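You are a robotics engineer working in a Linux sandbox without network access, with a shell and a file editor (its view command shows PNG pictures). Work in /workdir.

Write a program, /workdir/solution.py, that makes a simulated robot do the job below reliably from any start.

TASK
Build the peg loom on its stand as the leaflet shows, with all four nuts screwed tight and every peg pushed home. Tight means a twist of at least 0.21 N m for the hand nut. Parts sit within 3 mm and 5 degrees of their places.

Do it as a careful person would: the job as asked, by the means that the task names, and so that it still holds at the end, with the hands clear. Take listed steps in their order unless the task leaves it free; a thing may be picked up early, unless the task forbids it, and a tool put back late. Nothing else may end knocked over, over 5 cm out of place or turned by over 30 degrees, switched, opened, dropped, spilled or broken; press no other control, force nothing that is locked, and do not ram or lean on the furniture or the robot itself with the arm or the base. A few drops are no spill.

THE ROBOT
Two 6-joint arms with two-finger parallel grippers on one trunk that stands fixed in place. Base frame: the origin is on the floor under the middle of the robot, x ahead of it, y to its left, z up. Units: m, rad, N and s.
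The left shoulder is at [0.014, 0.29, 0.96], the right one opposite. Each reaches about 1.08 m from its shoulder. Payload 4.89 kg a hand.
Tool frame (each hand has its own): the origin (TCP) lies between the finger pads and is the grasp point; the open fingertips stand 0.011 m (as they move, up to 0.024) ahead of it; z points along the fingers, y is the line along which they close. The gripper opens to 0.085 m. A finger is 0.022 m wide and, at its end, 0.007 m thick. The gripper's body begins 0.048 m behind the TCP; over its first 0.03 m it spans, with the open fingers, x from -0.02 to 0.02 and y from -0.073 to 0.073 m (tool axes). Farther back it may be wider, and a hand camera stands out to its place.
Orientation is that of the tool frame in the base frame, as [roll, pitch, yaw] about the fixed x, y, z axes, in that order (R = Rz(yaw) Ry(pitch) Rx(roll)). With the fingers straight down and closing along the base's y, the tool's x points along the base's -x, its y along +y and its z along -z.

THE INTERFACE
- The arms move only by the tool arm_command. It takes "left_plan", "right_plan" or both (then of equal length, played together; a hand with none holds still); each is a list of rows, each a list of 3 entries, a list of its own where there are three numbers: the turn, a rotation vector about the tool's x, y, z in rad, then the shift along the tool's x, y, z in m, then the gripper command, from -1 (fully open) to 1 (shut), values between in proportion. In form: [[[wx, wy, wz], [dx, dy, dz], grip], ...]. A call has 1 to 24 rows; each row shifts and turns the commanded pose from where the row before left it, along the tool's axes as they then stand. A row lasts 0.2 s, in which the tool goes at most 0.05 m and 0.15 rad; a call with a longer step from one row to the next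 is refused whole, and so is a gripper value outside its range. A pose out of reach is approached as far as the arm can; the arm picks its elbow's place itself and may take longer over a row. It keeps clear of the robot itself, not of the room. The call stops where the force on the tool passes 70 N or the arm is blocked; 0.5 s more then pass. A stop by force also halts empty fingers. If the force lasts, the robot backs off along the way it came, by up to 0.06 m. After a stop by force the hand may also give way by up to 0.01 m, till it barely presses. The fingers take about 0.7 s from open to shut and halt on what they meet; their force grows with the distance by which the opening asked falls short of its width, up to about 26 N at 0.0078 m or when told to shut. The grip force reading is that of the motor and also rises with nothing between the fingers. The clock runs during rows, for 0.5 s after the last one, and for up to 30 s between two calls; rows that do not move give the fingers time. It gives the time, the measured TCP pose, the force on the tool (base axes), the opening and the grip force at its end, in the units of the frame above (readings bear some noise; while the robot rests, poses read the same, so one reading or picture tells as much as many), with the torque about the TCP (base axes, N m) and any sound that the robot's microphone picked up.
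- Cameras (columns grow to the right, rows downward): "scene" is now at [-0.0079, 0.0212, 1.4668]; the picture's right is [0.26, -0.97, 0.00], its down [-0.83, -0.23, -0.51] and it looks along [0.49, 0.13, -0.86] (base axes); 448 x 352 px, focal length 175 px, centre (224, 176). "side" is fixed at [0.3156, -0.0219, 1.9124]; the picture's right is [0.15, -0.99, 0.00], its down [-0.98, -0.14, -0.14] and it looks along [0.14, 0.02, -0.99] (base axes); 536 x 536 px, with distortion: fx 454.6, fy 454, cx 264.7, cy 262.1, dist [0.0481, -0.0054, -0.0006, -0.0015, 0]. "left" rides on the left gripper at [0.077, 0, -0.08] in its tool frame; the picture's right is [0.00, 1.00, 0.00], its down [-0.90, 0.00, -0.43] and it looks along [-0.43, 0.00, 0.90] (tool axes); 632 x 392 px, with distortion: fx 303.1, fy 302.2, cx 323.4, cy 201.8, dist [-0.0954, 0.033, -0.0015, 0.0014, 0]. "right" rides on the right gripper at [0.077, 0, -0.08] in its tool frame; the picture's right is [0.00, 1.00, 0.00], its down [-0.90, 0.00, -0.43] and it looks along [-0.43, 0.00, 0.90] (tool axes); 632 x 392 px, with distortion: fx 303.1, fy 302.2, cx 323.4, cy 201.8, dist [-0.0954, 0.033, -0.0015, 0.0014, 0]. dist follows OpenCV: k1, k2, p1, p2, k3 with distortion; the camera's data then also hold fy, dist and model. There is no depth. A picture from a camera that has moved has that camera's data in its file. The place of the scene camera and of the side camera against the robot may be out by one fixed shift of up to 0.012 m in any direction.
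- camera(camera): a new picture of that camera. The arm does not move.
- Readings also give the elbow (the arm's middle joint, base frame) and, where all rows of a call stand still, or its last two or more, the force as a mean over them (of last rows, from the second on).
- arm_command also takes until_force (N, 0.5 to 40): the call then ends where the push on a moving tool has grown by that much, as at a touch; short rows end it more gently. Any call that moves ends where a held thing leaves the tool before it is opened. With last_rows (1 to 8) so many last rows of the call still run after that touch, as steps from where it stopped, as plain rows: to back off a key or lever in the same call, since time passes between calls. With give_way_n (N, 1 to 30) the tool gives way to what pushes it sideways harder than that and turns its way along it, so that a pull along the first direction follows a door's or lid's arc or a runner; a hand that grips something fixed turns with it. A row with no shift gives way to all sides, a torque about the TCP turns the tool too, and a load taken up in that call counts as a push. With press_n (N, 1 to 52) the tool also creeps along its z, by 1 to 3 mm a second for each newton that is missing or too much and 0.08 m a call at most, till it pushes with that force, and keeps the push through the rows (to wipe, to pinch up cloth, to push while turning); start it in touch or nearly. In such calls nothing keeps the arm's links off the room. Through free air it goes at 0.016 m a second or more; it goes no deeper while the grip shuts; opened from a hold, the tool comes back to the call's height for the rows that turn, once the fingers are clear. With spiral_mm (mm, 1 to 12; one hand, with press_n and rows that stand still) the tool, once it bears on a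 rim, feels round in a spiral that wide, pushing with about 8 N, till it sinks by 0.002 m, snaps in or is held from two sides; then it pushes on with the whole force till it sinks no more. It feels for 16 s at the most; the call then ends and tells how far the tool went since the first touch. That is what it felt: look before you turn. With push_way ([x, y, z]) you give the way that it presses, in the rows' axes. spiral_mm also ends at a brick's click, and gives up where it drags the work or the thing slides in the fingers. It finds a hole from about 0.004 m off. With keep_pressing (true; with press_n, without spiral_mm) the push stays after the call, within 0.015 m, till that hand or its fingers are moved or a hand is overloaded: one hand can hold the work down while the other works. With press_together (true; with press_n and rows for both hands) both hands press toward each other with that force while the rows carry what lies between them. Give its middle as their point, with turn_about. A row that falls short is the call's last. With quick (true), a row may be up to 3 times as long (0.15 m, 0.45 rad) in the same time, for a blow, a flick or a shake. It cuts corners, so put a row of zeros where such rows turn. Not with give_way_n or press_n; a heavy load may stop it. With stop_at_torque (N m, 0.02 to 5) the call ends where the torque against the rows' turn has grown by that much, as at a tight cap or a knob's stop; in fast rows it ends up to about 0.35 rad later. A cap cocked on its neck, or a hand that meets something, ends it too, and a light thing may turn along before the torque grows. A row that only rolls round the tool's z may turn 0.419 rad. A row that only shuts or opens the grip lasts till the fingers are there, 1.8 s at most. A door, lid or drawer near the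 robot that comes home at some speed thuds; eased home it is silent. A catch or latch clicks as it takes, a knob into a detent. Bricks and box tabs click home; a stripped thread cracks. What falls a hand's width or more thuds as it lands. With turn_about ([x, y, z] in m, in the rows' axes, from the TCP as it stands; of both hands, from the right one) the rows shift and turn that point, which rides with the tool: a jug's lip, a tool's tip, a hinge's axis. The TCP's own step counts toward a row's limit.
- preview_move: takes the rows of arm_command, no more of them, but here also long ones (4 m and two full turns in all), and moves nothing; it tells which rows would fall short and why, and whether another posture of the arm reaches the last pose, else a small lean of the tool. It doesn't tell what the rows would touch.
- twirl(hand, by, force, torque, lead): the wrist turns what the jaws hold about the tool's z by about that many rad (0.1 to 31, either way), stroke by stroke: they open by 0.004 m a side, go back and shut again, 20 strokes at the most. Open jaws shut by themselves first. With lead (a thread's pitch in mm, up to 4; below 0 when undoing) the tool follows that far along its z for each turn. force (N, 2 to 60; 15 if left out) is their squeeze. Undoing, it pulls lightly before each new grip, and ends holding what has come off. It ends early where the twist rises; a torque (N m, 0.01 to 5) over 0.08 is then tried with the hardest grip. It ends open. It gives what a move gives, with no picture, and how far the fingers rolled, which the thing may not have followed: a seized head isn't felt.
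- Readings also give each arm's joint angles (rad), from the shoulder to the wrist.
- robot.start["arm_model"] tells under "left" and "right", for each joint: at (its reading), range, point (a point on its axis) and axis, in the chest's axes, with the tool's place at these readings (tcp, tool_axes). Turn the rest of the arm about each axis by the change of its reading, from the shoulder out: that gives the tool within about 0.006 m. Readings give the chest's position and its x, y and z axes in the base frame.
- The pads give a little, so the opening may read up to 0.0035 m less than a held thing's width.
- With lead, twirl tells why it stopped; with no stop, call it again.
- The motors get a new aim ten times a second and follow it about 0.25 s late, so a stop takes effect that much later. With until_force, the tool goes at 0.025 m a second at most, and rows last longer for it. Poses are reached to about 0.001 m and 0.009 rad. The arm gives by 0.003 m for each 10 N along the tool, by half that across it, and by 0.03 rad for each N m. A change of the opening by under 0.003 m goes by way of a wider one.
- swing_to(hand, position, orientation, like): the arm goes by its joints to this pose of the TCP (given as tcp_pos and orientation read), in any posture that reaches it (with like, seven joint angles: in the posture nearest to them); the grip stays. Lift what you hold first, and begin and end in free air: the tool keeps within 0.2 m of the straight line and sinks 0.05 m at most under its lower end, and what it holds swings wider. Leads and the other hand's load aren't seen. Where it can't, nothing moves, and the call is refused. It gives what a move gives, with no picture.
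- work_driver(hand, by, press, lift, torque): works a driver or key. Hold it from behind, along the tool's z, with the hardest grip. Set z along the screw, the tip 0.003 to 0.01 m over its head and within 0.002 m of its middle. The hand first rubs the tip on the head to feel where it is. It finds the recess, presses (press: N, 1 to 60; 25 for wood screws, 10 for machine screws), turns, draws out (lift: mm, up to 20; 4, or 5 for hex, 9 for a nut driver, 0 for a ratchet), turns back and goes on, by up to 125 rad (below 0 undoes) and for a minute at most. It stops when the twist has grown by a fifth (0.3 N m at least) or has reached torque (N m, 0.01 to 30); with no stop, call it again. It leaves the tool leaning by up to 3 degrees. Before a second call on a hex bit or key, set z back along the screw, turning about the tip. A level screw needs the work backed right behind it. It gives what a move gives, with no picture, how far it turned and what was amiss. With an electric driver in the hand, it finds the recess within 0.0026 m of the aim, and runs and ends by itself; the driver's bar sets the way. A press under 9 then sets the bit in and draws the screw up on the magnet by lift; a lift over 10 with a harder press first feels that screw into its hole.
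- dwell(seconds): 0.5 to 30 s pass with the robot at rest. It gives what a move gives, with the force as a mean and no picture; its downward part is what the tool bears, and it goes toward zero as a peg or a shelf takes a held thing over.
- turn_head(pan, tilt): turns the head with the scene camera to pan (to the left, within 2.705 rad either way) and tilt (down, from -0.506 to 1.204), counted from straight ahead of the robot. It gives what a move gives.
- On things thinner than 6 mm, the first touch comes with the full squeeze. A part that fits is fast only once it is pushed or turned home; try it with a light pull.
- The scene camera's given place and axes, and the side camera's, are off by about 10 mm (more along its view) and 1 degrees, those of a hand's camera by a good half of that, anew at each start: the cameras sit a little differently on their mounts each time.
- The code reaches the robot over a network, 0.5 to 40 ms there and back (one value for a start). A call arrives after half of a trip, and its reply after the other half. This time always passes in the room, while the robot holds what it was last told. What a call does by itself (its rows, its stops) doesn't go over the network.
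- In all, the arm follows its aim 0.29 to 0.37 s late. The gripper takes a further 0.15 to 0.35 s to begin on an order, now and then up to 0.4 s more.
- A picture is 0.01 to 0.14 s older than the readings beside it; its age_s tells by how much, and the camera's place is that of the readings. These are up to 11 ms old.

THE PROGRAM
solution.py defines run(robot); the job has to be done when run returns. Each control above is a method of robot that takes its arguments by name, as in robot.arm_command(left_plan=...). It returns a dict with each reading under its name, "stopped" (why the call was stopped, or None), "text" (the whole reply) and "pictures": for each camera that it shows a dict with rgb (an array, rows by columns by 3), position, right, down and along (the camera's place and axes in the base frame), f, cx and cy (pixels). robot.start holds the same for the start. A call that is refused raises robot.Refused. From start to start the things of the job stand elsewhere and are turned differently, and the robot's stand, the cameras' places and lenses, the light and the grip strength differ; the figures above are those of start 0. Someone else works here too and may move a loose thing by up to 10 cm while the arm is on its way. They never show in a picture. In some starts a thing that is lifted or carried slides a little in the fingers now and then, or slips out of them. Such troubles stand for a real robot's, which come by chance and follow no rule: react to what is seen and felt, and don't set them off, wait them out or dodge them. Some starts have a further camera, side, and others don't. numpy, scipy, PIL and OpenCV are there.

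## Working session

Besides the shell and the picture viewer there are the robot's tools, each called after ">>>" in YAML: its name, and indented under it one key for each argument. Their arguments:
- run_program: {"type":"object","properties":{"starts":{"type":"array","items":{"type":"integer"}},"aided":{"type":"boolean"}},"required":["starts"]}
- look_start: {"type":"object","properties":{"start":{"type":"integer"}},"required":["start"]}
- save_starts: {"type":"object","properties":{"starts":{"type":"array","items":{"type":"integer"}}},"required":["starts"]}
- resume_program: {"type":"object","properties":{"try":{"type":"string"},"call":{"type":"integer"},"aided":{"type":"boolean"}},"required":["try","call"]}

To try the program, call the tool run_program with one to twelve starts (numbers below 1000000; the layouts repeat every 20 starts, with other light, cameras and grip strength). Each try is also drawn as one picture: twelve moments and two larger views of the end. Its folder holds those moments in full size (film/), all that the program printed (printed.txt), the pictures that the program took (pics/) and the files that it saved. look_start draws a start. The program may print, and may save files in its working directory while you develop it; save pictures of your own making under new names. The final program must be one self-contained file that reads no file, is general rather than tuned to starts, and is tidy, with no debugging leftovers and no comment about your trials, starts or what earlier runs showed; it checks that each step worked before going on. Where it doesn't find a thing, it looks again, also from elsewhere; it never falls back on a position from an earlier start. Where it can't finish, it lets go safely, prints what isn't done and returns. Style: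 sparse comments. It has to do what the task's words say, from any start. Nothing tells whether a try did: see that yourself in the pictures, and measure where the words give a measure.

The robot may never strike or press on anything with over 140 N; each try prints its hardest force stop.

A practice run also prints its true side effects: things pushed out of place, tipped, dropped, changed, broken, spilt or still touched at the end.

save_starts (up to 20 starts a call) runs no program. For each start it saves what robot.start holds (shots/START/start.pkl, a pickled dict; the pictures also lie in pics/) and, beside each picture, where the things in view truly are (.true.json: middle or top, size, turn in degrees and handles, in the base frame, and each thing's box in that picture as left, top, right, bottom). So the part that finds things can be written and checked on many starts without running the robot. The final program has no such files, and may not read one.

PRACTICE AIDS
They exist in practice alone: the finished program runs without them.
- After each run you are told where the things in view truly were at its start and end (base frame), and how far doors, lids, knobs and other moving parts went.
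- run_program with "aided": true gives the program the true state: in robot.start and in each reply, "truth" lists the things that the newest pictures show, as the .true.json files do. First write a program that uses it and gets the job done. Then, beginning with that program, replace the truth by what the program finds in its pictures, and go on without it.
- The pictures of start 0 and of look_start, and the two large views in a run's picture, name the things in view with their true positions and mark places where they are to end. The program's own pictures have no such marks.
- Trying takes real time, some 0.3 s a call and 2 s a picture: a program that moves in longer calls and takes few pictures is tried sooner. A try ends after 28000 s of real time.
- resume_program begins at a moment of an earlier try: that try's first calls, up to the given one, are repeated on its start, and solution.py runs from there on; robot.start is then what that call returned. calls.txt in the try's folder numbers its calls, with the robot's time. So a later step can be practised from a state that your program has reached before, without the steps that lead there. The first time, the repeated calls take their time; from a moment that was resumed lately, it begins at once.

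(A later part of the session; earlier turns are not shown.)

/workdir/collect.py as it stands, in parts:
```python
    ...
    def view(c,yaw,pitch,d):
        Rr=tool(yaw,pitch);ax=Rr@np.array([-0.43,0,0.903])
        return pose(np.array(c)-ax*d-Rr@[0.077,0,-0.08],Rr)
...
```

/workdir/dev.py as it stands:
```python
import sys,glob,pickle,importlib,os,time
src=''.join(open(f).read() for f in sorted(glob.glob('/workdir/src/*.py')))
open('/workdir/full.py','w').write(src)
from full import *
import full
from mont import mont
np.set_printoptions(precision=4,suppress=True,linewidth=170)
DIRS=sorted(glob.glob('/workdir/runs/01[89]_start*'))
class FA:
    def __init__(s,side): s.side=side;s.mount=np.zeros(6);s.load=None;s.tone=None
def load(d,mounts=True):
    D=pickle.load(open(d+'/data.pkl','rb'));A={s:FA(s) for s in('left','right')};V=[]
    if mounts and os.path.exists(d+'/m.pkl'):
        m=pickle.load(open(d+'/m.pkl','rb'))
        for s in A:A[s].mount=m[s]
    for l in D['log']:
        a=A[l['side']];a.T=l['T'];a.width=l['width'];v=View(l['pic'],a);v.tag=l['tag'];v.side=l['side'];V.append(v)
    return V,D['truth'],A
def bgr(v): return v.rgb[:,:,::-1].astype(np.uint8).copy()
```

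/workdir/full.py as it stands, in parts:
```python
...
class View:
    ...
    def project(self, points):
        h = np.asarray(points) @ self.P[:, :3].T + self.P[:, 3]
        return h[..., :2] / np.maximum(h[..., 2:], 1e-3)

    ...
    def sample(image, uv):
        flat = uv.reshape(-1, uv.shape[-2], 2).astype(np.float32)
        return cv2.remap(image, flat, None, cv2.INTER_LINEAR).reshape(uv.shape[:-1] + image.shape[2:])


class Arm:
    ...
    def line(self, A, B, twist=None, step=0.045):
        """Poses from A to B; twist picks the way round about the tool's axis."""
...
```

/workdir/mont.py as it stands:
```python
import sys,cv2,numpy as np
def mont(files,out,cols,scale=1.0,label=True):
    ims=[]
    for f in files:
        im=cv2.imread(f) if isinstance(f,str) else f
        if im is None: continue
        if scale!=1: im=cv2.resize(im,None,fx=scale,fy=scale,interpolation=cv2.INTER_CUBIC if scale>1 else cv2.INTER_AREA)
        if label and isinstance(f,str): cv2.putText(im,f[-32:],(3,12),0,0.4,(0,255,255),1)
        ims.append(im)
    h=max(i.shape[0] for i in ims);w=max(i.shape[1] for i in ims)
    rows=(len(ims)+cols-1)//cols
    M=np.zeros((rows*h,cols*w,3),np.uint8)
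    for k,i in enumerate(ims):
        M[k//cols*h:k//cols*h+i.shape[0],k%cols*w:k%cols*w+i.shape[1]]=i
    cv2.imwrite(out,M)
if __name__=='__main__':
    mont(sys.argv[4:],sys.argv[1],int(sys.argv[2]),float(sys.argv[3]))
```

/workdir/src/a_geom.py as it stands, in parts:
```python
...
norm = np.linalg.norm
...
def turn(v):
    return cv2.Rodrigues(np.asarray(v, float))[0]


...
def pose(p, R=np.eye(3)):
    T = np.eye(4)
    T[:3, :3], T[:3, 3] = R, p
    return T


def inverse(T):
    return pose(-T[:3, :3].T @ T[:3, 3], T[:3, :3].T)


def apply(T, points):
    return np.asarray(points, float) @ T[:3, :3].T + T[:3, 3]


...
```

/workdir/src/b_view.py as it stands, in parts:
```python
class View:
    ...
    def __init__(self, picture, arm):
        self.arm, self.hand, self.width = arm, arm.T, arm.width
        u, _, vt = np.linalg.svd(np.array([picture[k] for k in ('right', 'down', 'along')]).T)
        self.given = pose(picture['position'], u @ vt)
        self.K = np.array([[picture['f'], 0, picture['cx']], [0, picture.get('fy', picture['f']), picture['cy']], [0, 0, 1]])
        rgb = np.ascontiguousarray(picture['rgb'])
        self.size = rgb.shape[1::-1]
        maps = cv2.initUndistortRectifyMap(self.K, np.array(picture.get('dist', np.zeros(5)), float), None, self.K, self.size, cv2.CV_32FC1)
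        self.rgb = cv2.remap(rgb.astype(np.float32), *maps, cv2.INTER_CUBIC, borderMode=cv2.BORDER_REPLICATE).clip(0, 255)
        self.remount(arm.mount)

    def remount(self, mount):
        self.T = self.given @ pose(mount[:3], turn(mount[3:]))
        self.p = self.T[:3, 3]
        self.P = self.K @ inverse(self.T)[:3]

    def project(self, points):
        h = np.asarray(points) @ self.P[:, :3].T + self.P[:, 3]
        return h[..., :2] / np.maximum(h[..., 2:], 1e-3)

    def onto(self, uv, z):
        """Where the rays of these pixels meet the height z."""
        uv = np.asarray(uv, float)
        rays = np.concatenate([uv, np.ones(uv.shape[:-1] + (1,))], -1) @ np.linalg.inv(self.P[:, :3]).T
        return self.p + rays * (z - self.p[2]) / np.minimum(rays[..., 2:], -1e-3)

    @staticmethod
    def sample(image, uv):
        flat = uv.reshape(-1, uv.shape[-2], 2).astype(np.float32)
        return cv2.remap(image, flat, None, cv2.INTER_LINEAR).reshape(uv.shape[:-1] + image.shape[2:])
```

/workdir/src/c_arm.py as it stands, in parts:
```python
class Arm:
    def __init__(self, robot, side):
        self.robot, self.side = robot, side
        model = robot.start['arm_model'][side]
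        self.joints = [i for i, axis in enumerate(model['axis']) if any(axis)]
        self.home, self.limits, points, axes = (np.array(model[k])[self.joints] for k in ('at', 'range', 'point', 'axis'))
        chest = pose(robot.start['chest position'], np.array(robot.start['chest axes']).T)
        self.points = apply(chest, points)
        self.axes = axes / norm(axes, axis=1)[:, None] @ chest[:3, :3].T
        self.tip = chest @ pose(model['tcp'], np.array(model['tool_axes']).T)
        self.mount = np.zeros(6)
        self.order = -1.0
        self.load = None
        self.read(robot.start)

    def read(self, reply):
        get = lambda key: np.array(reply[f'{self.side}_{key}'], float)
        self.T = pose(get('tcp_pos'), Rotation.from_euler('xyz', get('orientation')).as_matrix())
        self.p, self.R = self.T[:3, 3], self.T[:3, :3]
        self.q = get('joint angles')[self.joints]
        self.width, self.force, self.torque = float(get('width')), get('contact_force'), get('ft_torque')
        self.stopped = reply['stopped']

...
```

View /workdir/v/a.png

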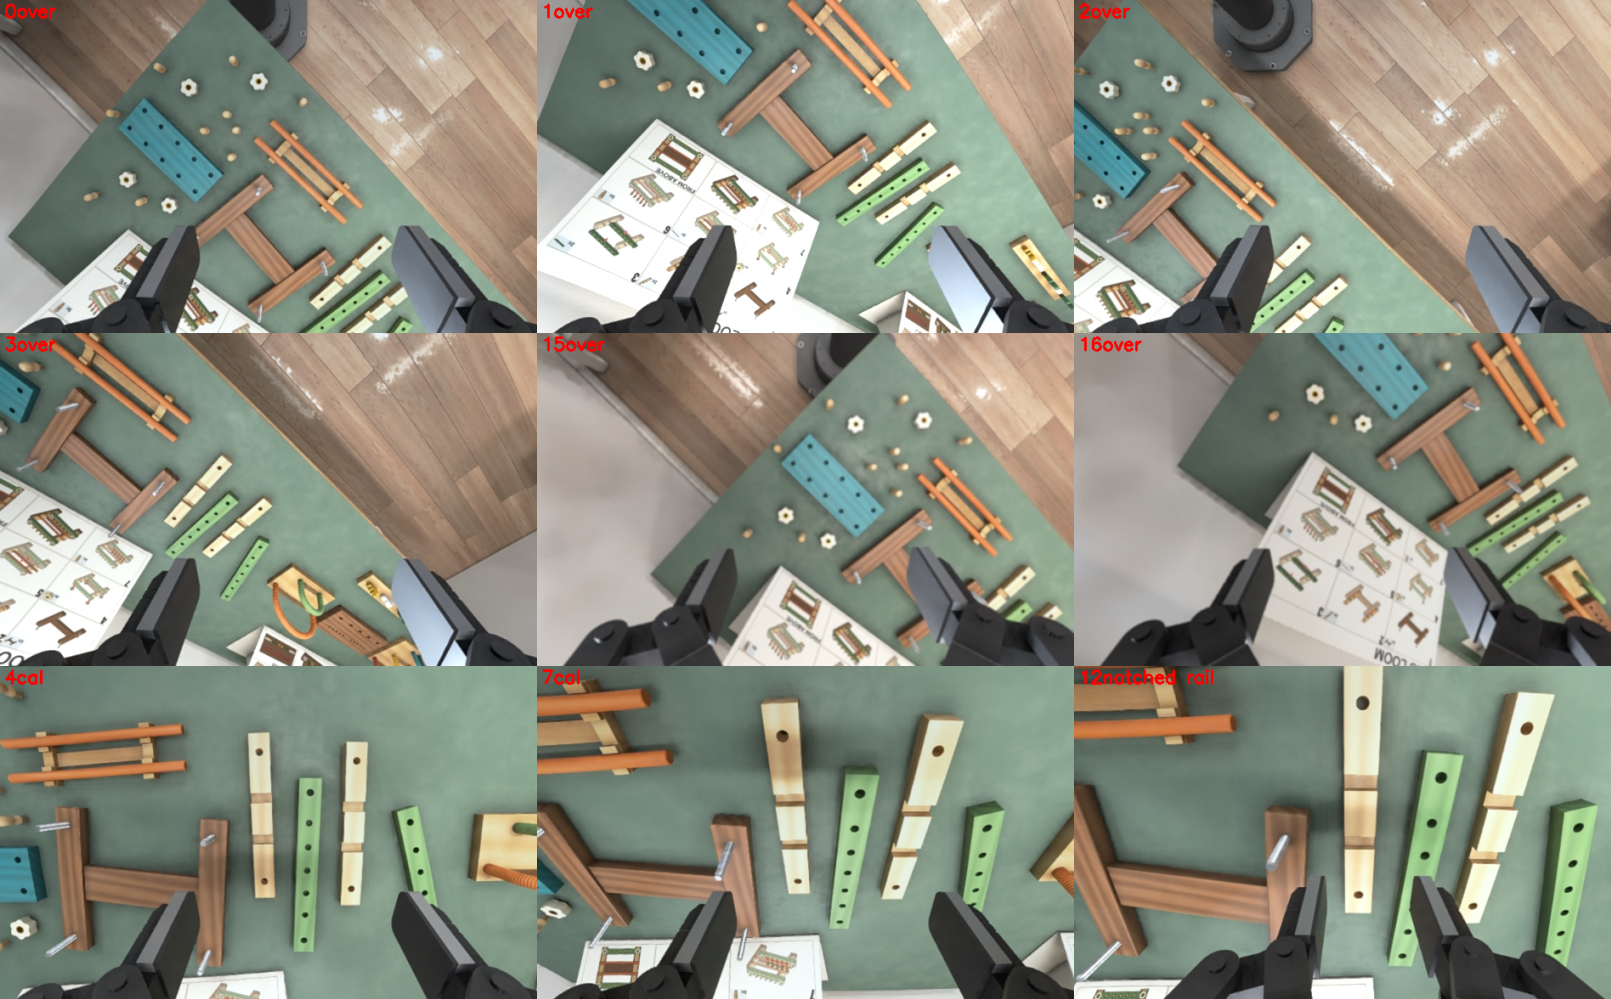

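```bash
cd /workdir && cat > t1.py <<'E'
from dev import *
V,T,A=load('runs/019_start26')
def ortho(v,c,yaw,half,z,res=0.0005):
    a,b=np.meshgrid(np.arange(-half[0],half[0]+1e-9,res),np.arange(-half[1],half[1]+1e-9,res))
    P=np.stack([c[0]+a*np.cos(yaw)+b*np.sin(yaw),c[1]+a*np.sin(yaw)-b*np.cos(yaw),np.full(a.shape,z)],-1)
    im=v.sample(v.rgb,v.project(P))[:,:,::-1].astype(np.uint8).copy()
    h,w=im.shape[:2]
    for k in range(-15,16):
        x=int(w/2+k*0.01/res);cv2.line(im,(x,0),(x,14 if k%5==0 else 6),(0,0,255),1)
        y=int(h/2+k*0.01/res);cv2.line(im,(0,y),(14 if k%5==0 else 6,y),(0,0,255),1)
    return im
ims=[ortho(V[14],(0.3555,0.164),np.radians(-82),(0.14,0.07),0.758),ortho(V[0],(0.3555,0.164),np.radians(-82),(0.14,0.07),0.758),ortho(V[2],(0.3555,0.164),np.radians(-82),(0.14,0.07),0.75),
 ortho(V[15],(0.56,-0.105),np.radians(90),(0.14,0.07),0.758),ortho(V[17],(0.56,-0.105),np.radians(90),(0.14,0.07),0.758),ortho(V[2],(0.53,0.68),np.radians(90),(0.14,0.07),0.752)]
ims+=[cv2.resize(bgr(V[i]),(561,348)) for i in (14,9,8)]
mont(ims,'v/a.png',3)
E
python t1.py
```

```text
(no output)
```

View /workdir/v/a.png

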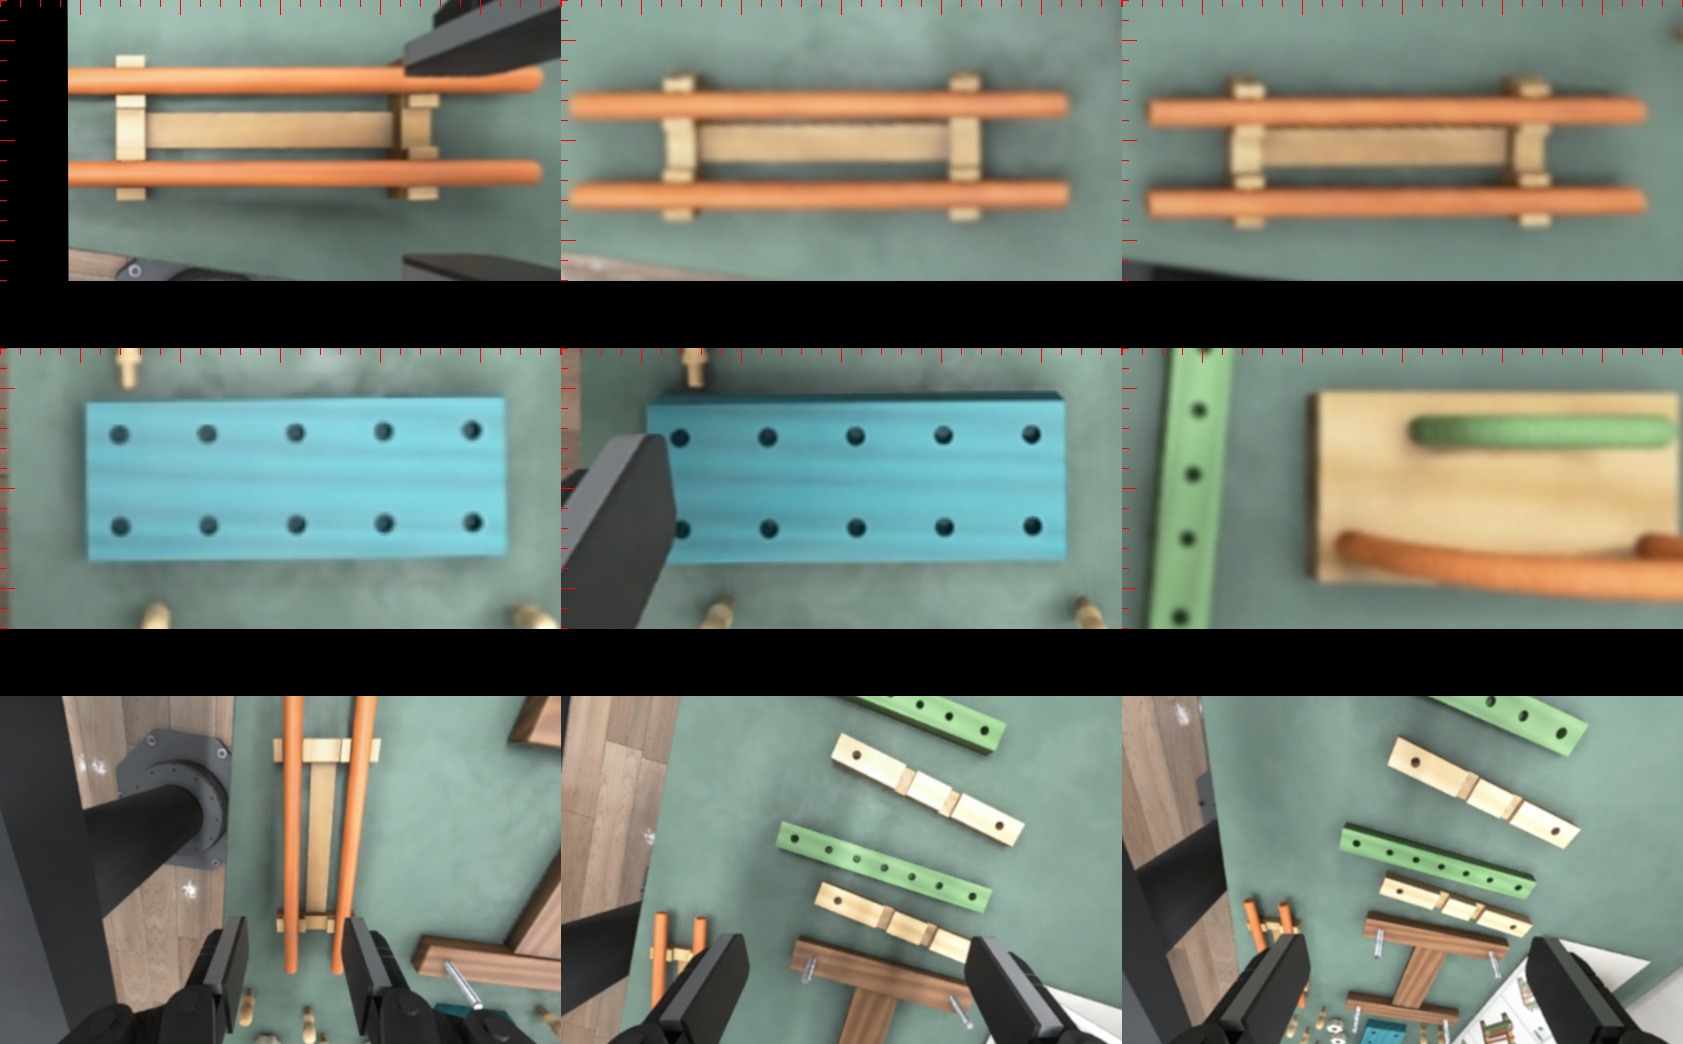

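```bash
cd /workdir && cat >> src/a_geom.py <<'E'


def ramp(value, low, high):
    return np.clip((value - low) / (high - low), 0, 1)
E
cat > src/aa_shapes.py <<'E'


class Solid:
    """A convex piece: its corners, points all over it, and the outlines that a camera sees on it."""

    def __init__(self, corners, cloud):
        self.corners, self.cloud, self.outlines = corners, cloud, []

    def show(self, points, contrast, facing=None, mark=False):
        self.outlines.append((np.array(points, float), np.array(contrast, float), facing, mark))
        return self

    def moved(self, T):
        solid = Solid(apply(T, self.corners), apply(T, self.cloud))
        for points, contrast, facing, mark in self.outlines:
            solid.show(apply(T, points), contrast, None if facing is None else T[:3, :3] @ facing, mark)
        return solid


def grid(*axes):
    return np.array(list(itertools.product(*axes)), float)


def circle(r, z, x=0.0, y=0.0):
    a = np.linspace(0, 2 * np.pi, 32, endpoint=False)
    return np.c_[x + r * np.cos(a), y + r * np.sin(a), np.full(32, z)]


def box(x, y, z, spacing=0.008):
    cloud = grid(*(np.linspace(low, high, int(np.ceil((high - low) / spacing)) + 1) for low, high in (x, y, z)))
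    return Solid(grid(x, y, z), cloud[((cloud == cloud.min(0)) | (cloud == cloud.max(0))).any(1)])


def lathe(*profile):
    corners = np.concatenate([circle(r, z) for z, r in profile])
    levels = np.linspace(profile[0][0], profile[-1][0], int((profile[-1][0] - profile[0][0]) / 0.007) + 2)
    return Solid(corners, np.concatenate([circle(np.interp(z, *zip(*profile)), z)[::3] for z in levels]))


def span(half, middle=0.0):
    return middle - half, middle + half


class Shape:
    """rests lists the ways in which it can lie, as a turn and the height of its origin; the first is upright."""

    def __init__(self, name, colour, solids, rests=((0 * X, 0.0),)):
        self.name, self.colour, self.solids = name, colour, solids
        self.rests = [pose(z * Z, turn(v)) for v, z in rests]
        self.cloud = np.concatenate([solid.cloud for solid in solids])
        self.half = np.abs(self.cloud).max(0)


DARK, BRASS, TAN = (0, -1, 0), (0, 0, -1), (1, -0.5, -0.5)
STUDS = grid((0.082, -0.082), (0.1, -0.1))
PEG_HOLES = 0.031 * np.arange(-2, 3)


def make_stand():
    solids = [box(span(0.025), span(0.085), (0, 0.014)).show(grid(span(0.025), span(0.085), [0.014]), (1, -0.7, 0), Z)]
    for y in (0.1, -0.1):
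        solids.append(box(span(0.105), span(0.018, y), (0, 0.02)).show(grid(span(0.105), span(0.018, y), [0.02]), (1, -0.7, 0), Z))
    solids += [lathe((0.02, 0.004), (0.065, 0.004)).moved(pose([x, y, 0])) for x, y in STUDS]
    return Shape('stand', 'wood', solids)


def make_beam(name, colour, contrast, length, width, stud, notches=(), blind=()):
    x, y, z = span(length / 2), span(width / 2), span(0.009)
    solid = box(x, y, z)
    for side in (1, -1):
        solid.show(grid(x, [side * y[1]], z), contrast, side * Y).show(grid(x, y, [side * z[1]]), contrast, side * Z)
        for at in (stud, -stud):
            solid.show(circle(0.0044, side * z[1], at), DARK, side * Z, True)
        for at in notches:
            solid.show(grid(span(0.0063, at), [side * y[1]], (0.001, 0.009)), DARK, side * Y, True)
    for at in notches:
        solid.show(grid(span(0.0063, at), y, [z[1]]), (0, 0, -1), Z, True)
    for at in blind:
        solid.show(circle(0.004, z[1], at), DARK, Z, True)
    rests = [(0 * X, 0.009), (np.pi / 2 * X, y[1]), (-np.pi / 2 * X, y[1]), (np.pi * X, 0.009)]
    return Shape(name, colour, [solid], rests)


def make_nut():
    solid = lathe((-0.009, 0.0155), (0.009, 0.0155))
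    solid.show(lathe((-0.009, 0.0142), (0.009, 0.0142)).corners, (0, 0, 1))
    for side in (1, -1):
        solid.show(circle(0.006, side * 0.009), BRASS, side * Z, True)
    return Shape('nut', 'white', [solid], [(0 * X, 0.009), (np.pi / 2 * X, 0.0135)])


def make_peg():
    profiles = (((-0.0195, 0.003), (-0.0185, 0.0039), (-0.0065, 0.0039)), ((-0.0065, 0.0065), (-0.0035, 0.0065), (0.0005, 0.005)),
                ((0.0005, 0.005), (0.0065, 0.0065), (0.0165, 0.0065), (0.0195, 0.0047)))
    solids = [solid.show(solid.corners, TAN) for solid in (lathe(*profile) for profile in profiles)]
    return Shape('peg', 'wood', solids, [(0 * X, 0.0195), (np.pi / 2 * Y, 0.0065), (np.pi * Y, 0.0195)])


def make_rod():
    solid = lathe((-0.12, 0.006), (0.12, 0.006))
    return Shape('rod', 'orange', [solid.show(solid.corners, TAN).moved(pose(0 * X, turn(np.pi / 2 * Y)))], [(0 * X, 0.018), (0 * X, 0.006)])


def make_block():
    solid = box(span(0.104), span(0.039), (0, 0.018)).show(grid(span(0.104), span(0.039), [0.018]), (-0.5, 0, 1), Z)
    for x, y in grid(0.044 * np.arange(-2, 3), span(0.023)):
        solid.show(circle(0.0043, 0.018, x, y), DARK, Z, True)
    return Shape('block', 'teal', [solid])


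def make_leaflet():
    """Its origin is the middle of the lower edge; x points to the back."""
    sheet = box(span(0.001), span(0.213), (0, 0.312), 0.012).moved(pose(0 * X, turn(0.45 * Y)))
    return Shape('leaflet', 'white', [sheet])


STAND, NUT, PEG, ROD, BLOCK, LEAFLET = make_stand(), make_nut(), make_peg(), make_rod(), make_block(), make_leaflet()
RAIL = make_beam('rail', 'pale', (1, 0, 0), 0.21, 0.026, 0.082, notches=(0.026, -0.026))
BAR = make_beam('bar', 'green', (0, 1, -0.6), 0.236, 0.028, 0.1, blind=PEG_HOLES)
RACK = Shape('rack', 'wood', [box(span(0.07), span(0.009), (0, 0.006))] + [box(span(0.007, x), span(0.035), (0, 0.02)) for x in (0.072, -0.072)])


def hand_boxes(opening):
    """The gripper with its camera and wrist, as lower and upper corners in the tool frame."""
    y = opening / 2
    tip = np.sqrt(0.0575 ** 2 - (y - 0.0057) ** 2) - 0.033
    finger = [(0.011, y, y + 0.0105, tip - 0.015, tip), (0.011, y, y + 0.0145, tip - 0.0375, tip - 0.015),
              (0.015, y, y + 0.031, tip - 0.052, tip - 0.0375), (0.02, y, min(y + 0.043, 0.073), tip - 0.075, tip - 0.052)]
    boxes = [((-x, side * y0, z0), (x, side * y1, z1)) for x, y0, y1, z0, z1 in finger for side in (1, -1)]
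    boxes += [((-0.02, -0.07, -0.095), (0.02, 0.07, -0.048)), ((-0.04, -0.04, -0.14), (0.04, 0.04, -0.068)),
              ((0.03, -0.028, -0.125), (0.102, 0.028, -0.064)), ((-0.06, -0.06, -0.36), (0.06, 0.06, -0.14))]
    return np.sort(boxes, axis=1)


class Thing:
    def __init__(self, shape, T):
        self.shape, self.T = shape, T

    @property
    def p(self):
        return self.T[:3, 3]

    @property
    def cloud(self):
        return apply(self.T, self.shape.cloud)
E
python - <<'E'
s=open('/workdir/src/b_view.py').read()
s=s.replace('''        self.remount(arm.mount)

    def remount''','''        self.remount(arm.mount)
        self.blind = np.full(self.size[::-1], 9, np.float32)
        self.blind[3:-3, 3:-3] = 0
        for low, high in hand_boxes(arm.width)[:8]:
            self.paint(self.blind, apply(arm.T, grid(*zip(low, high))), 9, 11)
        self.balance()

    def balance(self):
        """Refers the colours to that of the table close by."""
        soft = cv2.GaussianBlur(self.rgb, (0, 0), 0.8) + 6
        hue = np.log(soft[..., ::2] / soft[..., 1:2])
        usable = (self.blind == 0) & (soft[..., 1] > 40)
        for width in (0.06, 0.04, 0.025):
            weight = np.exp(-0.5 * ((hue[::4, ::4] - self.arm.tone) ** 2).sum(2) / width ** 2) * usable[::4, ::4]
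            if weight.mean() > 0.05:
                self.arm.tone = (hue[::4, ::4] * weight[..., None]).sum((0, 1)) / weight.sum()
        table = np.float32(usable & (norm(hue - self.arm.tone, axis=2) < 0.05))[::4, ::4]
        level = np.median(soft[::4, ::4, 1][table > 0]) if table.any() else 128
        mean = np.float32(level * np.exp([self.arm.tone[0], 0, self.arm.tone[1]]))
        blur = lambda image: cv2.GaussianBlur(image, (0, 0), 7)
        local = (blur(soft[::4, ::4] * table[..., None]) + 0.02 * mean) / (blur(table)[..., None] + 0.02)
        self.plain = soft / mean
        self.relative = soft / cv2.resize(local, self.size)
        self.masks = {}

    def mask(self, colour):
        """How much each pixel looks like a colour, from 0 to 1."""
        if colour not in self.masks:
            light = self.relative[..., 1]
            red, blue = np.log(self.relative[..., 0] / light), np.log(self.relative[..., 2] / light)
            self.masks[colour] = np.float32(COLOURS[colour](red, blue, light))
        return self.masks[colour]

    def paint(self, image, corners, value, rim):
        if apply(inverse(self.T), corners)[:, 2].min() > 0.004:
            hull = cv2.convexHull(self.project(corners).round().clip(-3000, 3000).astype(np.int32))
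            cv2.fillConvexPoly(image, hull, value)
            cv2.polylines(image, [hull], True, value, rim)

    def cover(self, things, image=None):
        """For each pixel, the top of the highest known solid on or next to it."""
        layer = np.zeros_like(self.blind)
        for corners in sorted((apply(t.T, s.corners) for t in things for s in t.shape.solids), key=lambda c: c[:, 2].max()):
            self.paint(layer, corners, corners[:, 2].max(), 4)
        return np.maximum(layer, self.blind if image is None else image)

    def remount''')
s=s.replace('''    @staticmethod
    def sample(image, uv):
        flat = uv.reshape(-1, uv.shape[-2], 2).astype(np.float32)
        return cv2.remap(image, flat, None, cv2.INTER_LINEAR).reshape(uv.shape[:-1] + image.shape[2:])
''','''    @staticmethod
    def sample(image, uv, outside=0):
        flat = uv.reshape(-1, uv.shape[-2], 2).astype(np.float32)
        return cv2.remap(image, flat, None, cv2.INTER_LINEAR, borderValue=outside).reshape(uv.shape[:-1] + image.shape[2:])
''')
s='''

COLOURS = {
    'table': lambda red, blue, light: ramp(np.hypot(red, blue), 0.09, 0.05),
    'wood': lambda red, blue, light: ramp(red, 0.06, 0.12) * ramp(red - blue, 0.06, 0.14),
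    'pale': lambda red, blue, light: ramp(red, 0.04, 0.09) * ramp(light * np.exp(-red), 0.65, 0.95),
    'orange': lambda red, blue, light: ramp(red, 0.26, 0.42) * ramp(red - blue, 0.4, 0.6),
    'green': lambda red, blue, light: ramp(blue, -0.05, -0.11) * ramp(red, 0.08, 0.02),
    'teal': lambda red, blue, light: ramp(red - blue, -0.15, -0.3),
    'white': lambda red, blue, light: ramp(blue, 0.0, 0.05) * ramp(red, 0.04, 0.08) * ramp(red - blue, 0.2, 0.12),
}
'''+s
open('/workdir/src/b_view.py','w').write(s)
s=open('/workdir/src/c_arm.py').read()
s=s.replace("        self.mount = np.zeros(6)\n","        self.mount, self.tone = np.zeros(6), np.array([-0.12, -0.13])\n")
open('/workdir/src/c_arm.py','w').write(s)
s=open('/workdir/dev.py').read()
s=s.replace("s.tone=None","s.tone=np.array([-0.12,-0.13])")
open('/workdir/dev.py','w').write(s)
E
ls src | cat
cat > t1.py <<'E'
from dev import *
ims=[]
for d,ii in zip(DIRS,[0,15,2,12,17,25,3,26,0,24,16,11]):
    V,T,A=load(d);v=V[ii]
    im=np.zeros(v.rgb.shape)
    for c,col in (('table',(60,60,60)),('wood',(30,60,120)),('pale',(0,140,130)),('orange',(0,0,255)),('green',(0,255,0)),('teal',(255,120,0)),('white',(255,100,100))):
        im+=v.mask(c)[...,None]*col
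    im[v.blind>0]=v.rgb[v.blind>0]*0.9+[40,0,40]
    ims.append(im.clip(0,255).astype(np.uint8))
    print(d[-7:],A['left'].tone,A['right'].tone)
mont(ims,'v/a.png',3,0.85)
E
time python t1.py
```

```text
a_geom.py
aa_shapes.py
b_view.py
c_arm.py
start15 [-0.1516 -0.0914] [-0.1325 -0.1141]
_start7 [-0.1519 -0.1224] [-0.133  -0.1225]
start21 [-0.0533 -0.1539] [-0.0761 -0.1304]
start22 [-0.1455 -0.1002] [-0.1285 -0.1225]
start24 [-0.1126 -0.0755] [-0.1356 -0.1285]
start26 [-0.1656 -0.0733] [-0.1732 -0.0893]
start29 [-0.1199 -0.1423] [-0.1238 -0.1249]
start31 [-0.1313 -0.1364] [-0.154  -0.1146]
start33 [-0.0961 -0.1756] [-0.1129 -0.1603]
start34 [-0.152  -0.0839] [-0.1474 -0.0987]
start37 [-0.0802 -0.1885] [-0.1126 -0.1879]
start38 [-0.102 -0.137] [-0.1694 -0.1101]
real	0m25.417s
user	0m20.634s
sys	0m2.738s
```

View /workdir/v/a.png

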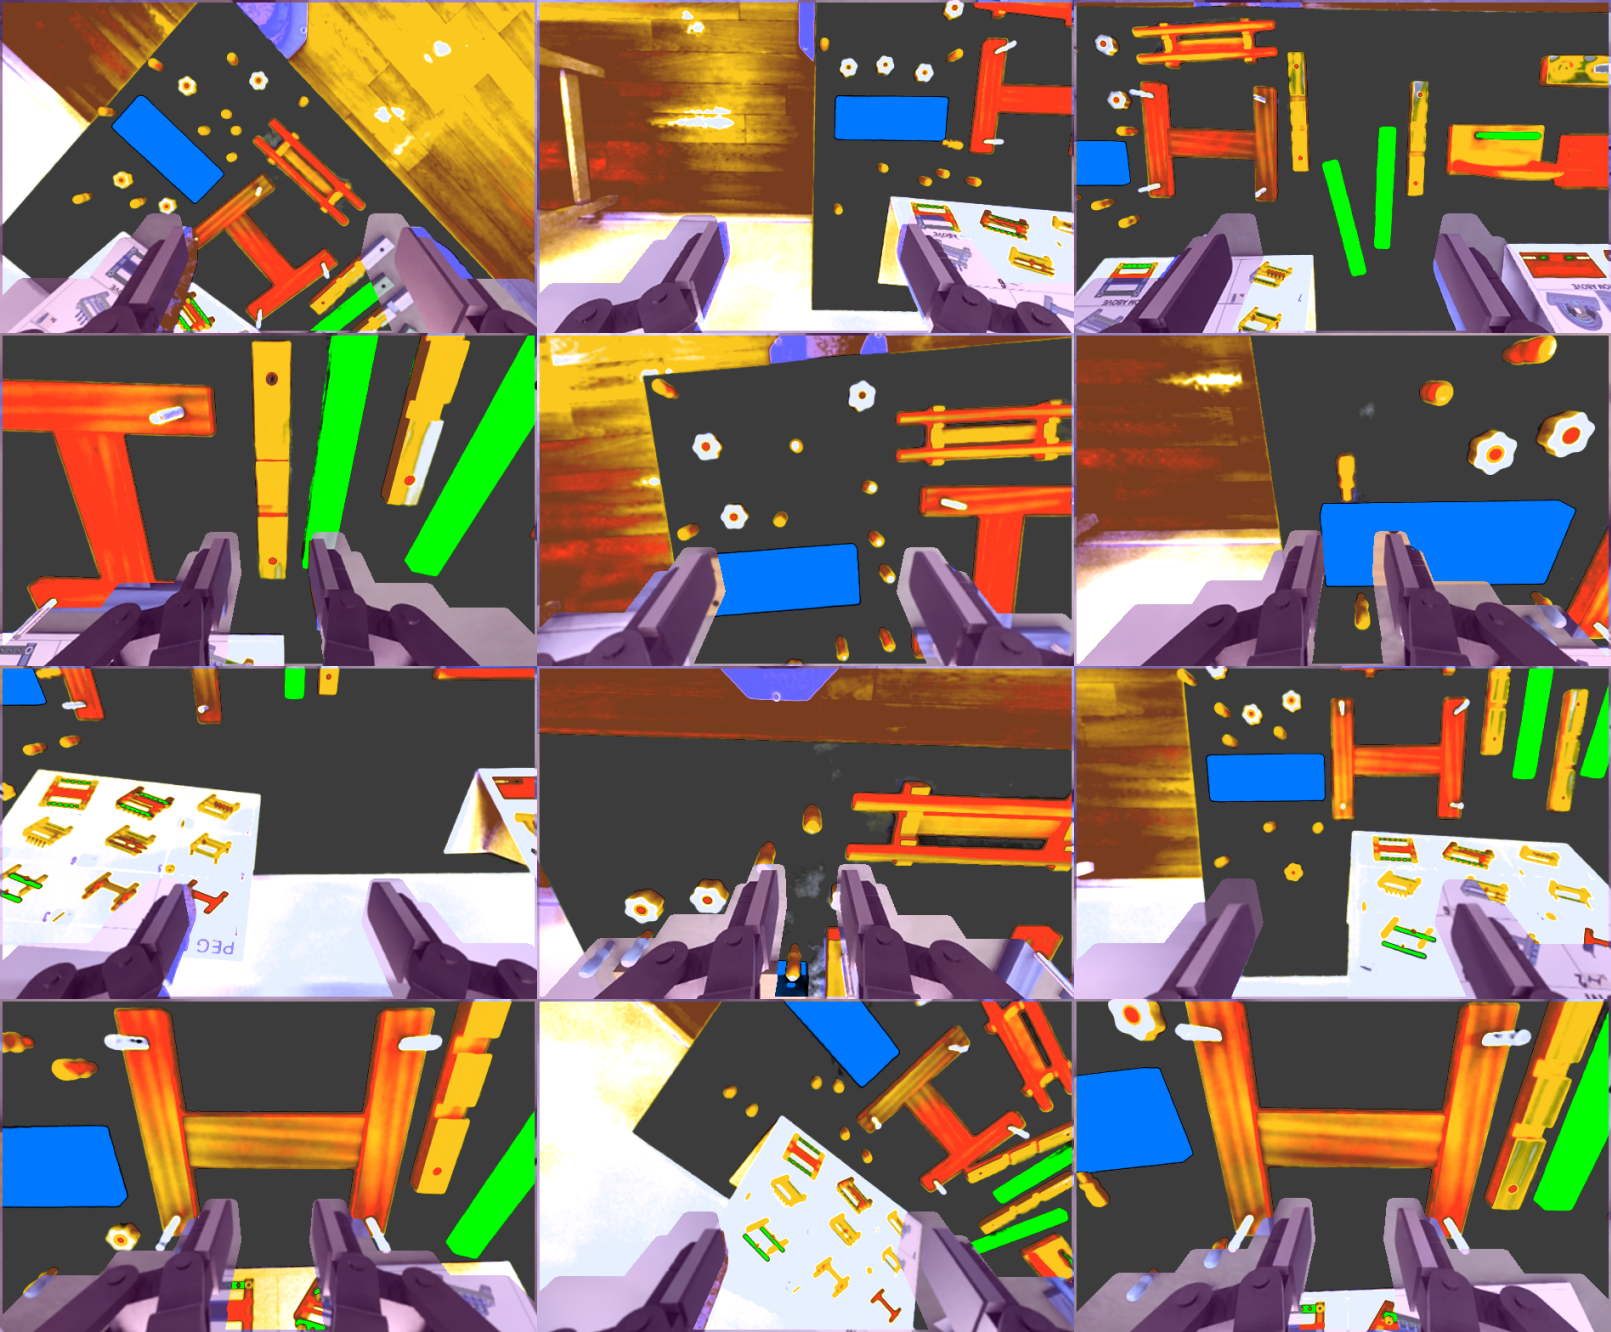

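```bash
cd /workdir && python - <<'E'
s=open('/workdir/src/b_view.py').read()
s=s.replace("""    'wood': lambda red, blue, light: ramp(red, 0.06, 0.12) * ramp(red - blue, 0.06, 0.14),
""","""    'warm': lambda red, blue, light: ramp(red, 0.05, 0.11) * ramp(red - blue, -0.08, -0.02),
""").replace("""    'white': lambda red, blue, light: ramp(blue, 0.0, 0.05) * ramp(red, 0.04, 0.08) * ramp(red - blue, 0.2, 0.12),
""","")
s=s.replace("""        self.remount(arm.mount)
        self.blind = np.full(self.size[::-1], 9, np.float32)
        self.blind[3:-3, 3:-3] = 0
        for low, high in hand_boxes(arm.width)[:8]:
            self.paint(self.blind, apply(arm.T, grid(*zip(low, high))), 9, 11)
        self.balance()
""","""        self.remount(arm.mount)
        self.blank_fingers()
        self.balance()

    def blank_fingers(self):
        self.blind = np.full(self.size[::-1], 9, np.float32)
        self.blind[3:-3, 3:-3] = 0
        for low, high in hand_boxes(self.width)[:8]:
            self.paint(self.blind, apply(self.hand, grid(*zip(low, high))), 9, 5 if self.arm.mount.any() else 25)
""")
open('/workdir/src/b_view.py','w').write(s)
s=open('/workdir/src/aa_shapes.py').read()
s=s.replace("'wood'","'warm'").replace("'white'","'pale'")
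open('/workdir/src/aa_shapes.py','w').write(s)
E
cat > src/bb_fit.py <<'E'


FLAT, UPRIGHT, FREE = np.eye(6)[[0, 1, 5]], np.eye(6)[[0, 1, 2, 5]], np.eye(6)


def nudged(T, twist):
    return pose(T[:3, 3] + twist[:3], turn(twist[3:]) @ T[:3, :3])


def outline(view, points):
    """Evenly spaced points on the picture outline of a convex set, with the outward normals."""
    uv = view.project(points)
    ring = cv2.convexHull(uv.astype(np.float32), returnPoints=False)[:, 0]
    ring = np.r_[ring, ring[0]]
    sides = np.diff(uv[ring], axis=0)
    lengths = norm(sides, axis=1) + 1e-9
    ends = np.cumsum(lengths)
    count = int(np.clip(ends[-1] / 3, 14, 200))
    at = (np.arange(count) + 0.5) / count * ends[-1]
    i = np.searchsorted(ends, at)
    share = ((ends[i] - at) / lengths[i])[:, None]
    return points[ring[i]] * share + points[ring[i + 1]] * (1 - share), (sides[i] / lengths[i, None])[:, ::-1] * (1, -1)


class Edges:
    """The visible outlines of a thing in one view, matched to the edges of the picture within reach (m)."""

    def __init__(self, view, thing, cover, reach):
        self.view = view
        pieces = [(np.zeros((0, 3)), np.zeros((0, 2)), np.zeros((0, 5)))]
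        for solid in thing.shape.solids:
            top = apply(thing.T, solid.corners)[:, 2].max()
            for points, contrast, facing, mark in solid.outlines:
                points = apply(thing.T, points)
                if facing is not None:
                    facing, sight = thing.T[:3, :3] @ facing, view.p - points.mean(0)
                    if facing @ sight < 0.25 * norm(sight) or not (mark or facing[2] > 0.6):
                        continue
                if ((points - view.p) @ view.T[:3, 2]).min() > 0.02:
                    points, normals = outline(view, points)
                    pieces.append((points, normals, np.tile([*contrast, top, mark], (len(points), 1))))
        points, normals, extra = map(np.concatenate, zip(*pieces))
        uv = view.project(points)
        if len(points):
            seen = view.sample(view.cover([thing], cover), uv, 9) < extra[:, 3] + 0.002
            points, normals, extra, uv = points[seen], normals[seen], extra[seen], uv[seen]
        self.points, self.normals, self.mark = apply(inverse(thing.T), points), normals, extra[:, 4] > 0
        self.found, self.weight, self.hit = uv, np.zeros(len(uv)), np.zeros(len(uv), bool)
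        if len(points):
            self.match(uv, extra[:, :3], view.mask(thing.shape.colour), view.K[0, 0] / norm(points - view.p, axis=1).mean(), reach)

    def match(self, uv, contrast, colour, scale, reach):
        reach = int(np.clip(reach * scale, 2, 24) + 0.5)
        along = np.arange(-reach - 1, reach + 1.1, 0.5)
        line = uv[:, None] + self.normals[:, None] * along[:, None]
        rgb = self.view.sample(self.view.plain, line)
        signal = np.einsum('ntc,nc->nt', rgb, contrast)
        fall = (signal[:, :-4] - signal[:, 4:]) / (rgb[:, 2:-2].mean(2) + 0.5)
        inside = np.where(self.mark[:, None], 1, self.view.sample(colour, line[:, 2:-2] - 2 * self.normals[:, None]))
        rows, offsets = np.arange(len(uv)), along[2:-2]
        best = np.argmax(fall * inside * np.exp(-0.5 * (offsets / reach) ** 2), axis=1)
        for _ in range(2):
            best = best.clip(1, len(offsets) - 2)
            slope = signal[:, :-4] - signal[:, 4:]
            before, peak, after = (slope[rows, best + k] for k in (-1, 0, 1))
            offset = offsets[best] + np.clip(0.25 * (after - before) / np.maximum(2 * peak - before - after, 1e-6), -0.5, 0.5)
            best = best + (after > peak) - (before > peak)
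        best = best.clip(0, len(offsets) - 1)
        self.weight = ramp(fall[rows, best], 0.025, 0.07) * inside[rows, best]
        self.found = uv + self.normals * offset[:, None]
        self.hit = (self.weight > 0.3) & (np.abs(offset) < 0.7 + 0.0004 * scale)

    def misfit(self, T):
        return ((self.view.project(apply(T, self.points)) - self.found) * self.normals).sum(1) * self.weight


class Fit:
    """Moves a thing along the given freedoms until its outlines lie on the edges of the views."""

    def __init__(self, thing, views, others, freedoms=FLAT, reach=0.005):
        self.shape, self.T = thing.shape, thing.T
        covers = [view.cover(others) for view in views]
        for width in [w for w in (0.012, 0.008, 0.005, 0.003, 0.002, 0.0015) if w <= reach] if len(freedoms) else []:
            edges, start = [Edges(view, self, cover, width) for view, cover in zip(views, covers)], self.T
            scale = freedoms / np.repeat([1000, 1000 * norm(self.shape.half)], 3)
            misfit = lambda x: np.concatenate([e.misfit(nudged(start, x @ scale)) for e in edges] + [0.1 * x])
            step = least_squares(misfit, np.zeros(len(scale)), loss='soft_l1' if width > 0.003 else 'cauchy', f_scale=0.6, xtol=1e-3, ftol=1e-4).x
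            self.T = nudged(start, step @ scale)
        self.edges = [Edges(view, self, cover, 0.002) for view, cover in zip(views, covers)]
        hit, mark = (np.concatenate([getattr(e, name) for e in self.edges]) for name in ('hit', 'mark'))
        self.count = len(hit)
        self.quality = hit[~mark].sum() / ((~mark).sum() + 5)
        self.marks = (hit[mark].sum() + 2) / (mark.sum() + 4)
        self.score = (hit - 0.5) @ (1 + 2 * mark)
        self.p = self.T[:3, 3]


class Map:
    """What the views show at one height, on a square grid around a centre."""

    def __init__(self, views, centre, half, pitch, z, others=(), floor=0.0):
        steps = np.arange(-int(half / pitch), int(half / pitch) + 1) * pitch
        self.points = np.stack([*np.meshgrid(centre[0] + steps, centre[1] + steps), np.full((len(steps),) * 2, z)], -1).astype(np.float32)
        self.views, self.uv = views, [view.project(self.points).astype(np.float32) for view in views]
        self.valid = np.array([view.sample(view.cover(others), uv, 9) < floor + 0.003 for view, uv in zip(views, self.uv)])
        self.seen = self.valid.any(0)

    def layers(self, colour):
        return np.array([view.sample(view.mask(colour), uv) for view, uv in zip(self.views, self.uv)]) * self.valid

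    def mean(self, colour):
        return (self.layers(colour).sum(0) / np.maximum(self.valid.sum(0), 1)).astype(np.float32)


def template(shape, T, pitch):
    """The shape's foot and a ring around it, as two kernels."""
    n = int((norm(shape.half[:2] if T[2, 2] > 0.9 else shape.half) + 0.014) / pitch) + 1
    foot, whole = np.zeros((2, 2 * n + 1, 2 * n + 1), np.uint8)
    for solid in shape.solids:
        cloud = apply(T, solid.cloud)
        for image, points in ((foot, cloud[cloud[:, 2] < 0.05]), (whole, cloud)):
            cv2.fillConvexPoly(image, cv2.convexHull(((points[:, :2] / pitch + n) * 16).astype(np.int32)), 1, shift=4)
    away = lambda image: cv2.distanceTransform(1 - image, cv2.DIST_L2, 3) * pitch
    foot = cv2.erode(foot, np.ones((3, 3))) if min(shape.half[:2]) > 3 * pitch else foot
    ring = (away(foot) < 0.008 + 2 * pitch) & (away(whole) > 0.002)
    return np.float32(foot / foot.sum()), np.float32(ring / ring.sum())


def candidates(shape, rest, views, others, table, centre, radius, least=0.35, most=16):
    """Poses on the table at which the shape, in one way of resting, matches the colours."""
    extent = np.abs(apply(rest, shape.cloud)).max(0)
    pitch = 0.004 if min(shape.half[:2]) > 0.01 and shape is not NUT else 0.002 if shape is PEG else 0.003
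    level = 0 if shape is LEAFLET else max(rest[2, 3], 0.006 if rest[2, 3] else 0.01)
    area = Map(views, centre, radius + max(extent[:2]), pitch, table + level, others, table)
    bare = np.maximum(area.layers('table'), area.layers('teal') * (shape is not BLOCK)).max(0)
    inside, outside = (area.mean(shape.colour) * (1 - bare) - 0.5) * area.seen, (bare - 0.5) * area.seen
    period = 2 * np.pi if shape is LEAFLET else np.pi
    yaws = [0.0] if shape in (NUT, PEG) and abs(rest[2, 2]) > 0.9 else np.arange(0, period, min(2 * pitch / max(extent[:2]), 0.26))
    best, angle = np.full(bare.shape, -1.0), np.zeros(bare.shape)
    for yaw in yaws:
        foot, ring = template(shape, pose(0 * X, turn(yaw * Z)) @ rest, pitch)
        score = sum(cv2.filter2D(np.float32(image), -1, kernel, borderType=cv2.BORDER_CONSTANT) for image, kernel in ((inside, foot), (outside, ring)))
        angle[score > best] = yaw
        best = np.maximum(best, score)
    peaks = np.argwhere((best > least) & (best == ndimage.maximum_filter(best, 2 * int(0.012 / pitch) + 1)))
    peaks = sorted(map(tuple, peaks), key=lambda i: -best[i])[:most]
    return [(best[i], pose([*area.points[i][:2], table], turn(angle[i] * Z)) @ rest) for i in peaks]
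E
cat > t1.py <<'E'
from dev import *
for d in DIRS[int(sys.argv[1]):int(sys.argv[2])]:
    V,T,A=load(d);W=[v for v in V if v.tag=='over']
    print(d[-7:]);known=[]
    for sh,n in ((STAND,1),(BLOCK,1),(BAR,2),(RAIL,2),(ROD,2),(NUT,4),(PEG,10),(LEAFLET,1)):
        t0=time.time();C=candidates(sh,sh.rests[0],W,known,0.74,(0.55,0.2),0.55);t1=time.time()
        print(' ',sh.name,'%.1fs'%(t1-t0),' '.join('%.2f(%.2f,%.2f)'%(s,P[0,3],P[1,3]) for s,P in C[:n+3]))
        known+=[Thing(sh,P) for s,P in C[:n]]
        if sh is ROD: known.append(Thing(RACK,pose([*((known[-1].p+known[-2].p)/2)[:2],0.74],known[-1].T[:3,:3])))
E
python t1.py 0 4
```

```text
start15
  stand 1.4s 0.93(0.74,0.06) 0.41(0.60,0.06) 0.39(0.66,0.00) 0.39(0.79,0.12)
  block 2.0s 0.95(0.53,-0.11)
  bar 2.4s 0.89(1.02,0.33) 0.82(0.88,0.24)
  rail 2.1s 0.73(0.79,0.25) 0.68(0.89,0.32) 0.53(0.77,-0.26) 0.49(0.91,0.03) 0.49(1.06,0.08)
  rod 6.0s 0.36(0.59,0.15)
  nut 0.3s 0.90(0.59,-0.20) 0.88(0.64,-0.12) 0.79(0.41,-0.07) 0.70(0.40,0.06) 0.51(0.72,-0.22) 0.50(0.84,-0.32) 0.46(0.73,0.32)
  peg 0.7s 1.00(0.49,0.02) 0.99(0.46,0.01) 0.99(0.49,-0.04) 0.97(0.38,-0.12) 0.95(0.64,-0.17) 0.94(0.37,0.02) 0.89(0.55,0.01) 0.89(0.44,0.15) 0.87(0.63,-0.28) 0.85(0.46,-0.22) 0.73(0.48,0.09) 0.69(1.02,0.51) 0.65(0.62,0.23)
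  leaflet 7.1s 0.90(0.83,-0.05) 0.90(0.85,-0.04) 0.72(1.15,0.07) 0.72(1.14,0.08)
_start7
  stand 1.5s 0.87(0.42,0.28) 0.43(0.43,0.47) 0.38(0.42,0.34) 0.35(0.44,0.18)
  block 1.8s 0.89(0.46,-0.00) 0.39(0.47,0.10)
  bar 2.6s 0.87(0.50,0.63) 0.71(0.32,0.50)
  rail 2.0s 0.82(0.44,0.57) 0.69(0.33,0.44) 0.61(0.71,0.84) 0.61(0.71,0.84) 0.61(0.72,0.84)
  rod 6.6s 
  nut 0.3s 0.63(0.37,-0.09) 0.55(0.38,0.05) 0.51(0.36,-0.02) 0.50(0.66,0.41) 0.49(0.79,-0.00) 0.41(0.64,0.01) 0.36(0.88,0.75)
  peg 0.5s 0.72(0.33,-0.13) 0.67(0.28,0.37) 0.59(0.28,0.33) 0.57(0.79,-0.01) 0.57(0.47,0.70) 0.56(0.63,0.01) 0.54(0.64,0.39) 0.52(0.39,0.71) 0.51(0.32,0.40) 0.48(0.27,0.11) 0.46(0.39,-0.08) 0.46(0.81,0.04) 0.45(0.65,0.31)
  leaflet 7.0s 0.87(0.87,0.75) 0.83(0.87,0.71) 0.60(0.64,0.22) 0.53(0.67,-0.15)
start21
  stand 1.4s 0.77(0.52,0.16) 0.42(0.51,0.23) 0.42(0.55,0.64) 0.40(0.51,0.64)
  block 1.8s 0.92(0.56,-0.11) 0.39(0.56,-0.02)
  bar 2.4s 0.94(0.61,0.49) 0.93(0.67,0.41)
  rail 2.0s 0.67(0.51,0.55) 0.47(0.82,0.74) 0.45(0.84,0.34) 0.45(0.86,-0.28) 0.43(0.77,0.24)
  rod 5.8s 
  nut 0.3s 0.55(0.37,0.33) 0.45(0.76,0.33) 0.44(0.93,-0.04) 0.36(0.77,-0.05) 0.36(0.74,0.67) 0.35(0.93,0.34)
  peg 0.5s 0.77(0.32,0.06) 0.74(0.37,0.07) 0.72(0.31,0.28) 0.71(0.35,0.28) 0.68(0.74,-0.25) 0.67(0.92,-0.06) 0.66(0.76,-0.06) 0.60(0.62,0.24) 0.59(0.56,0.34) 0.57(0.62,0.04) 0.56(0.39,0.31) 0.56(0.37,-0.23) 0.55(0.49,0.61)
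  leaflet 7.0s 0.86(0.98,0.54) 0.77(0.98,0.69) 0.76(0.76,0.14) 0.76(0.98,0.63)
start22
  stand 1.4s 0.96(0.48,0.20) 0.39(0.45,0.73) 0.35(0.38,0.25)
  block 1.9s 0.88(0.46,-0.10)
  bar 2.4s 1.00(0.40,0.40) 0.92(0.40,0.54)
  rail 2.0s 0.89(0.43,0.36) 0.73(0.34,0.47) 0.50(0.72,0.38) 0.50(0.76,-0.01) 0.47(0.66,0.28)
  rod 6.2s 
  nut 0.2s 0.88(0.55,-0.08) 0.86(0.30,-0.02) 0.80(0.53,0.04) 0.60(0.80,0.75) 0.51(0.68,-0.02) 0.50(0.65,0.37) 0.48(0.85,-0.01)
  peg 0.4s 0.99(0.55,-0.02) 0.98(0.60,-0.19) 0.96(0.37,-0.08) 0.95(0.38,-0.14) 0.93(0.32,-0.08) 0.92(0.34,-0.14) 0.89(0.29,-0.14) 0.83(0.28,-0.10) 0.82(0.36,-0.22) 0.77(0.32,0.25) 0.63(0.28,0.26) 0.62(0.28,0.07) 0.58(0.63,0.74)
  leaflet 7.0s 0.92(0.65,0.18) 0.92(0.88,0.75) 0.90(0.88,0.72) 0.53(0.88,-0.17)
```

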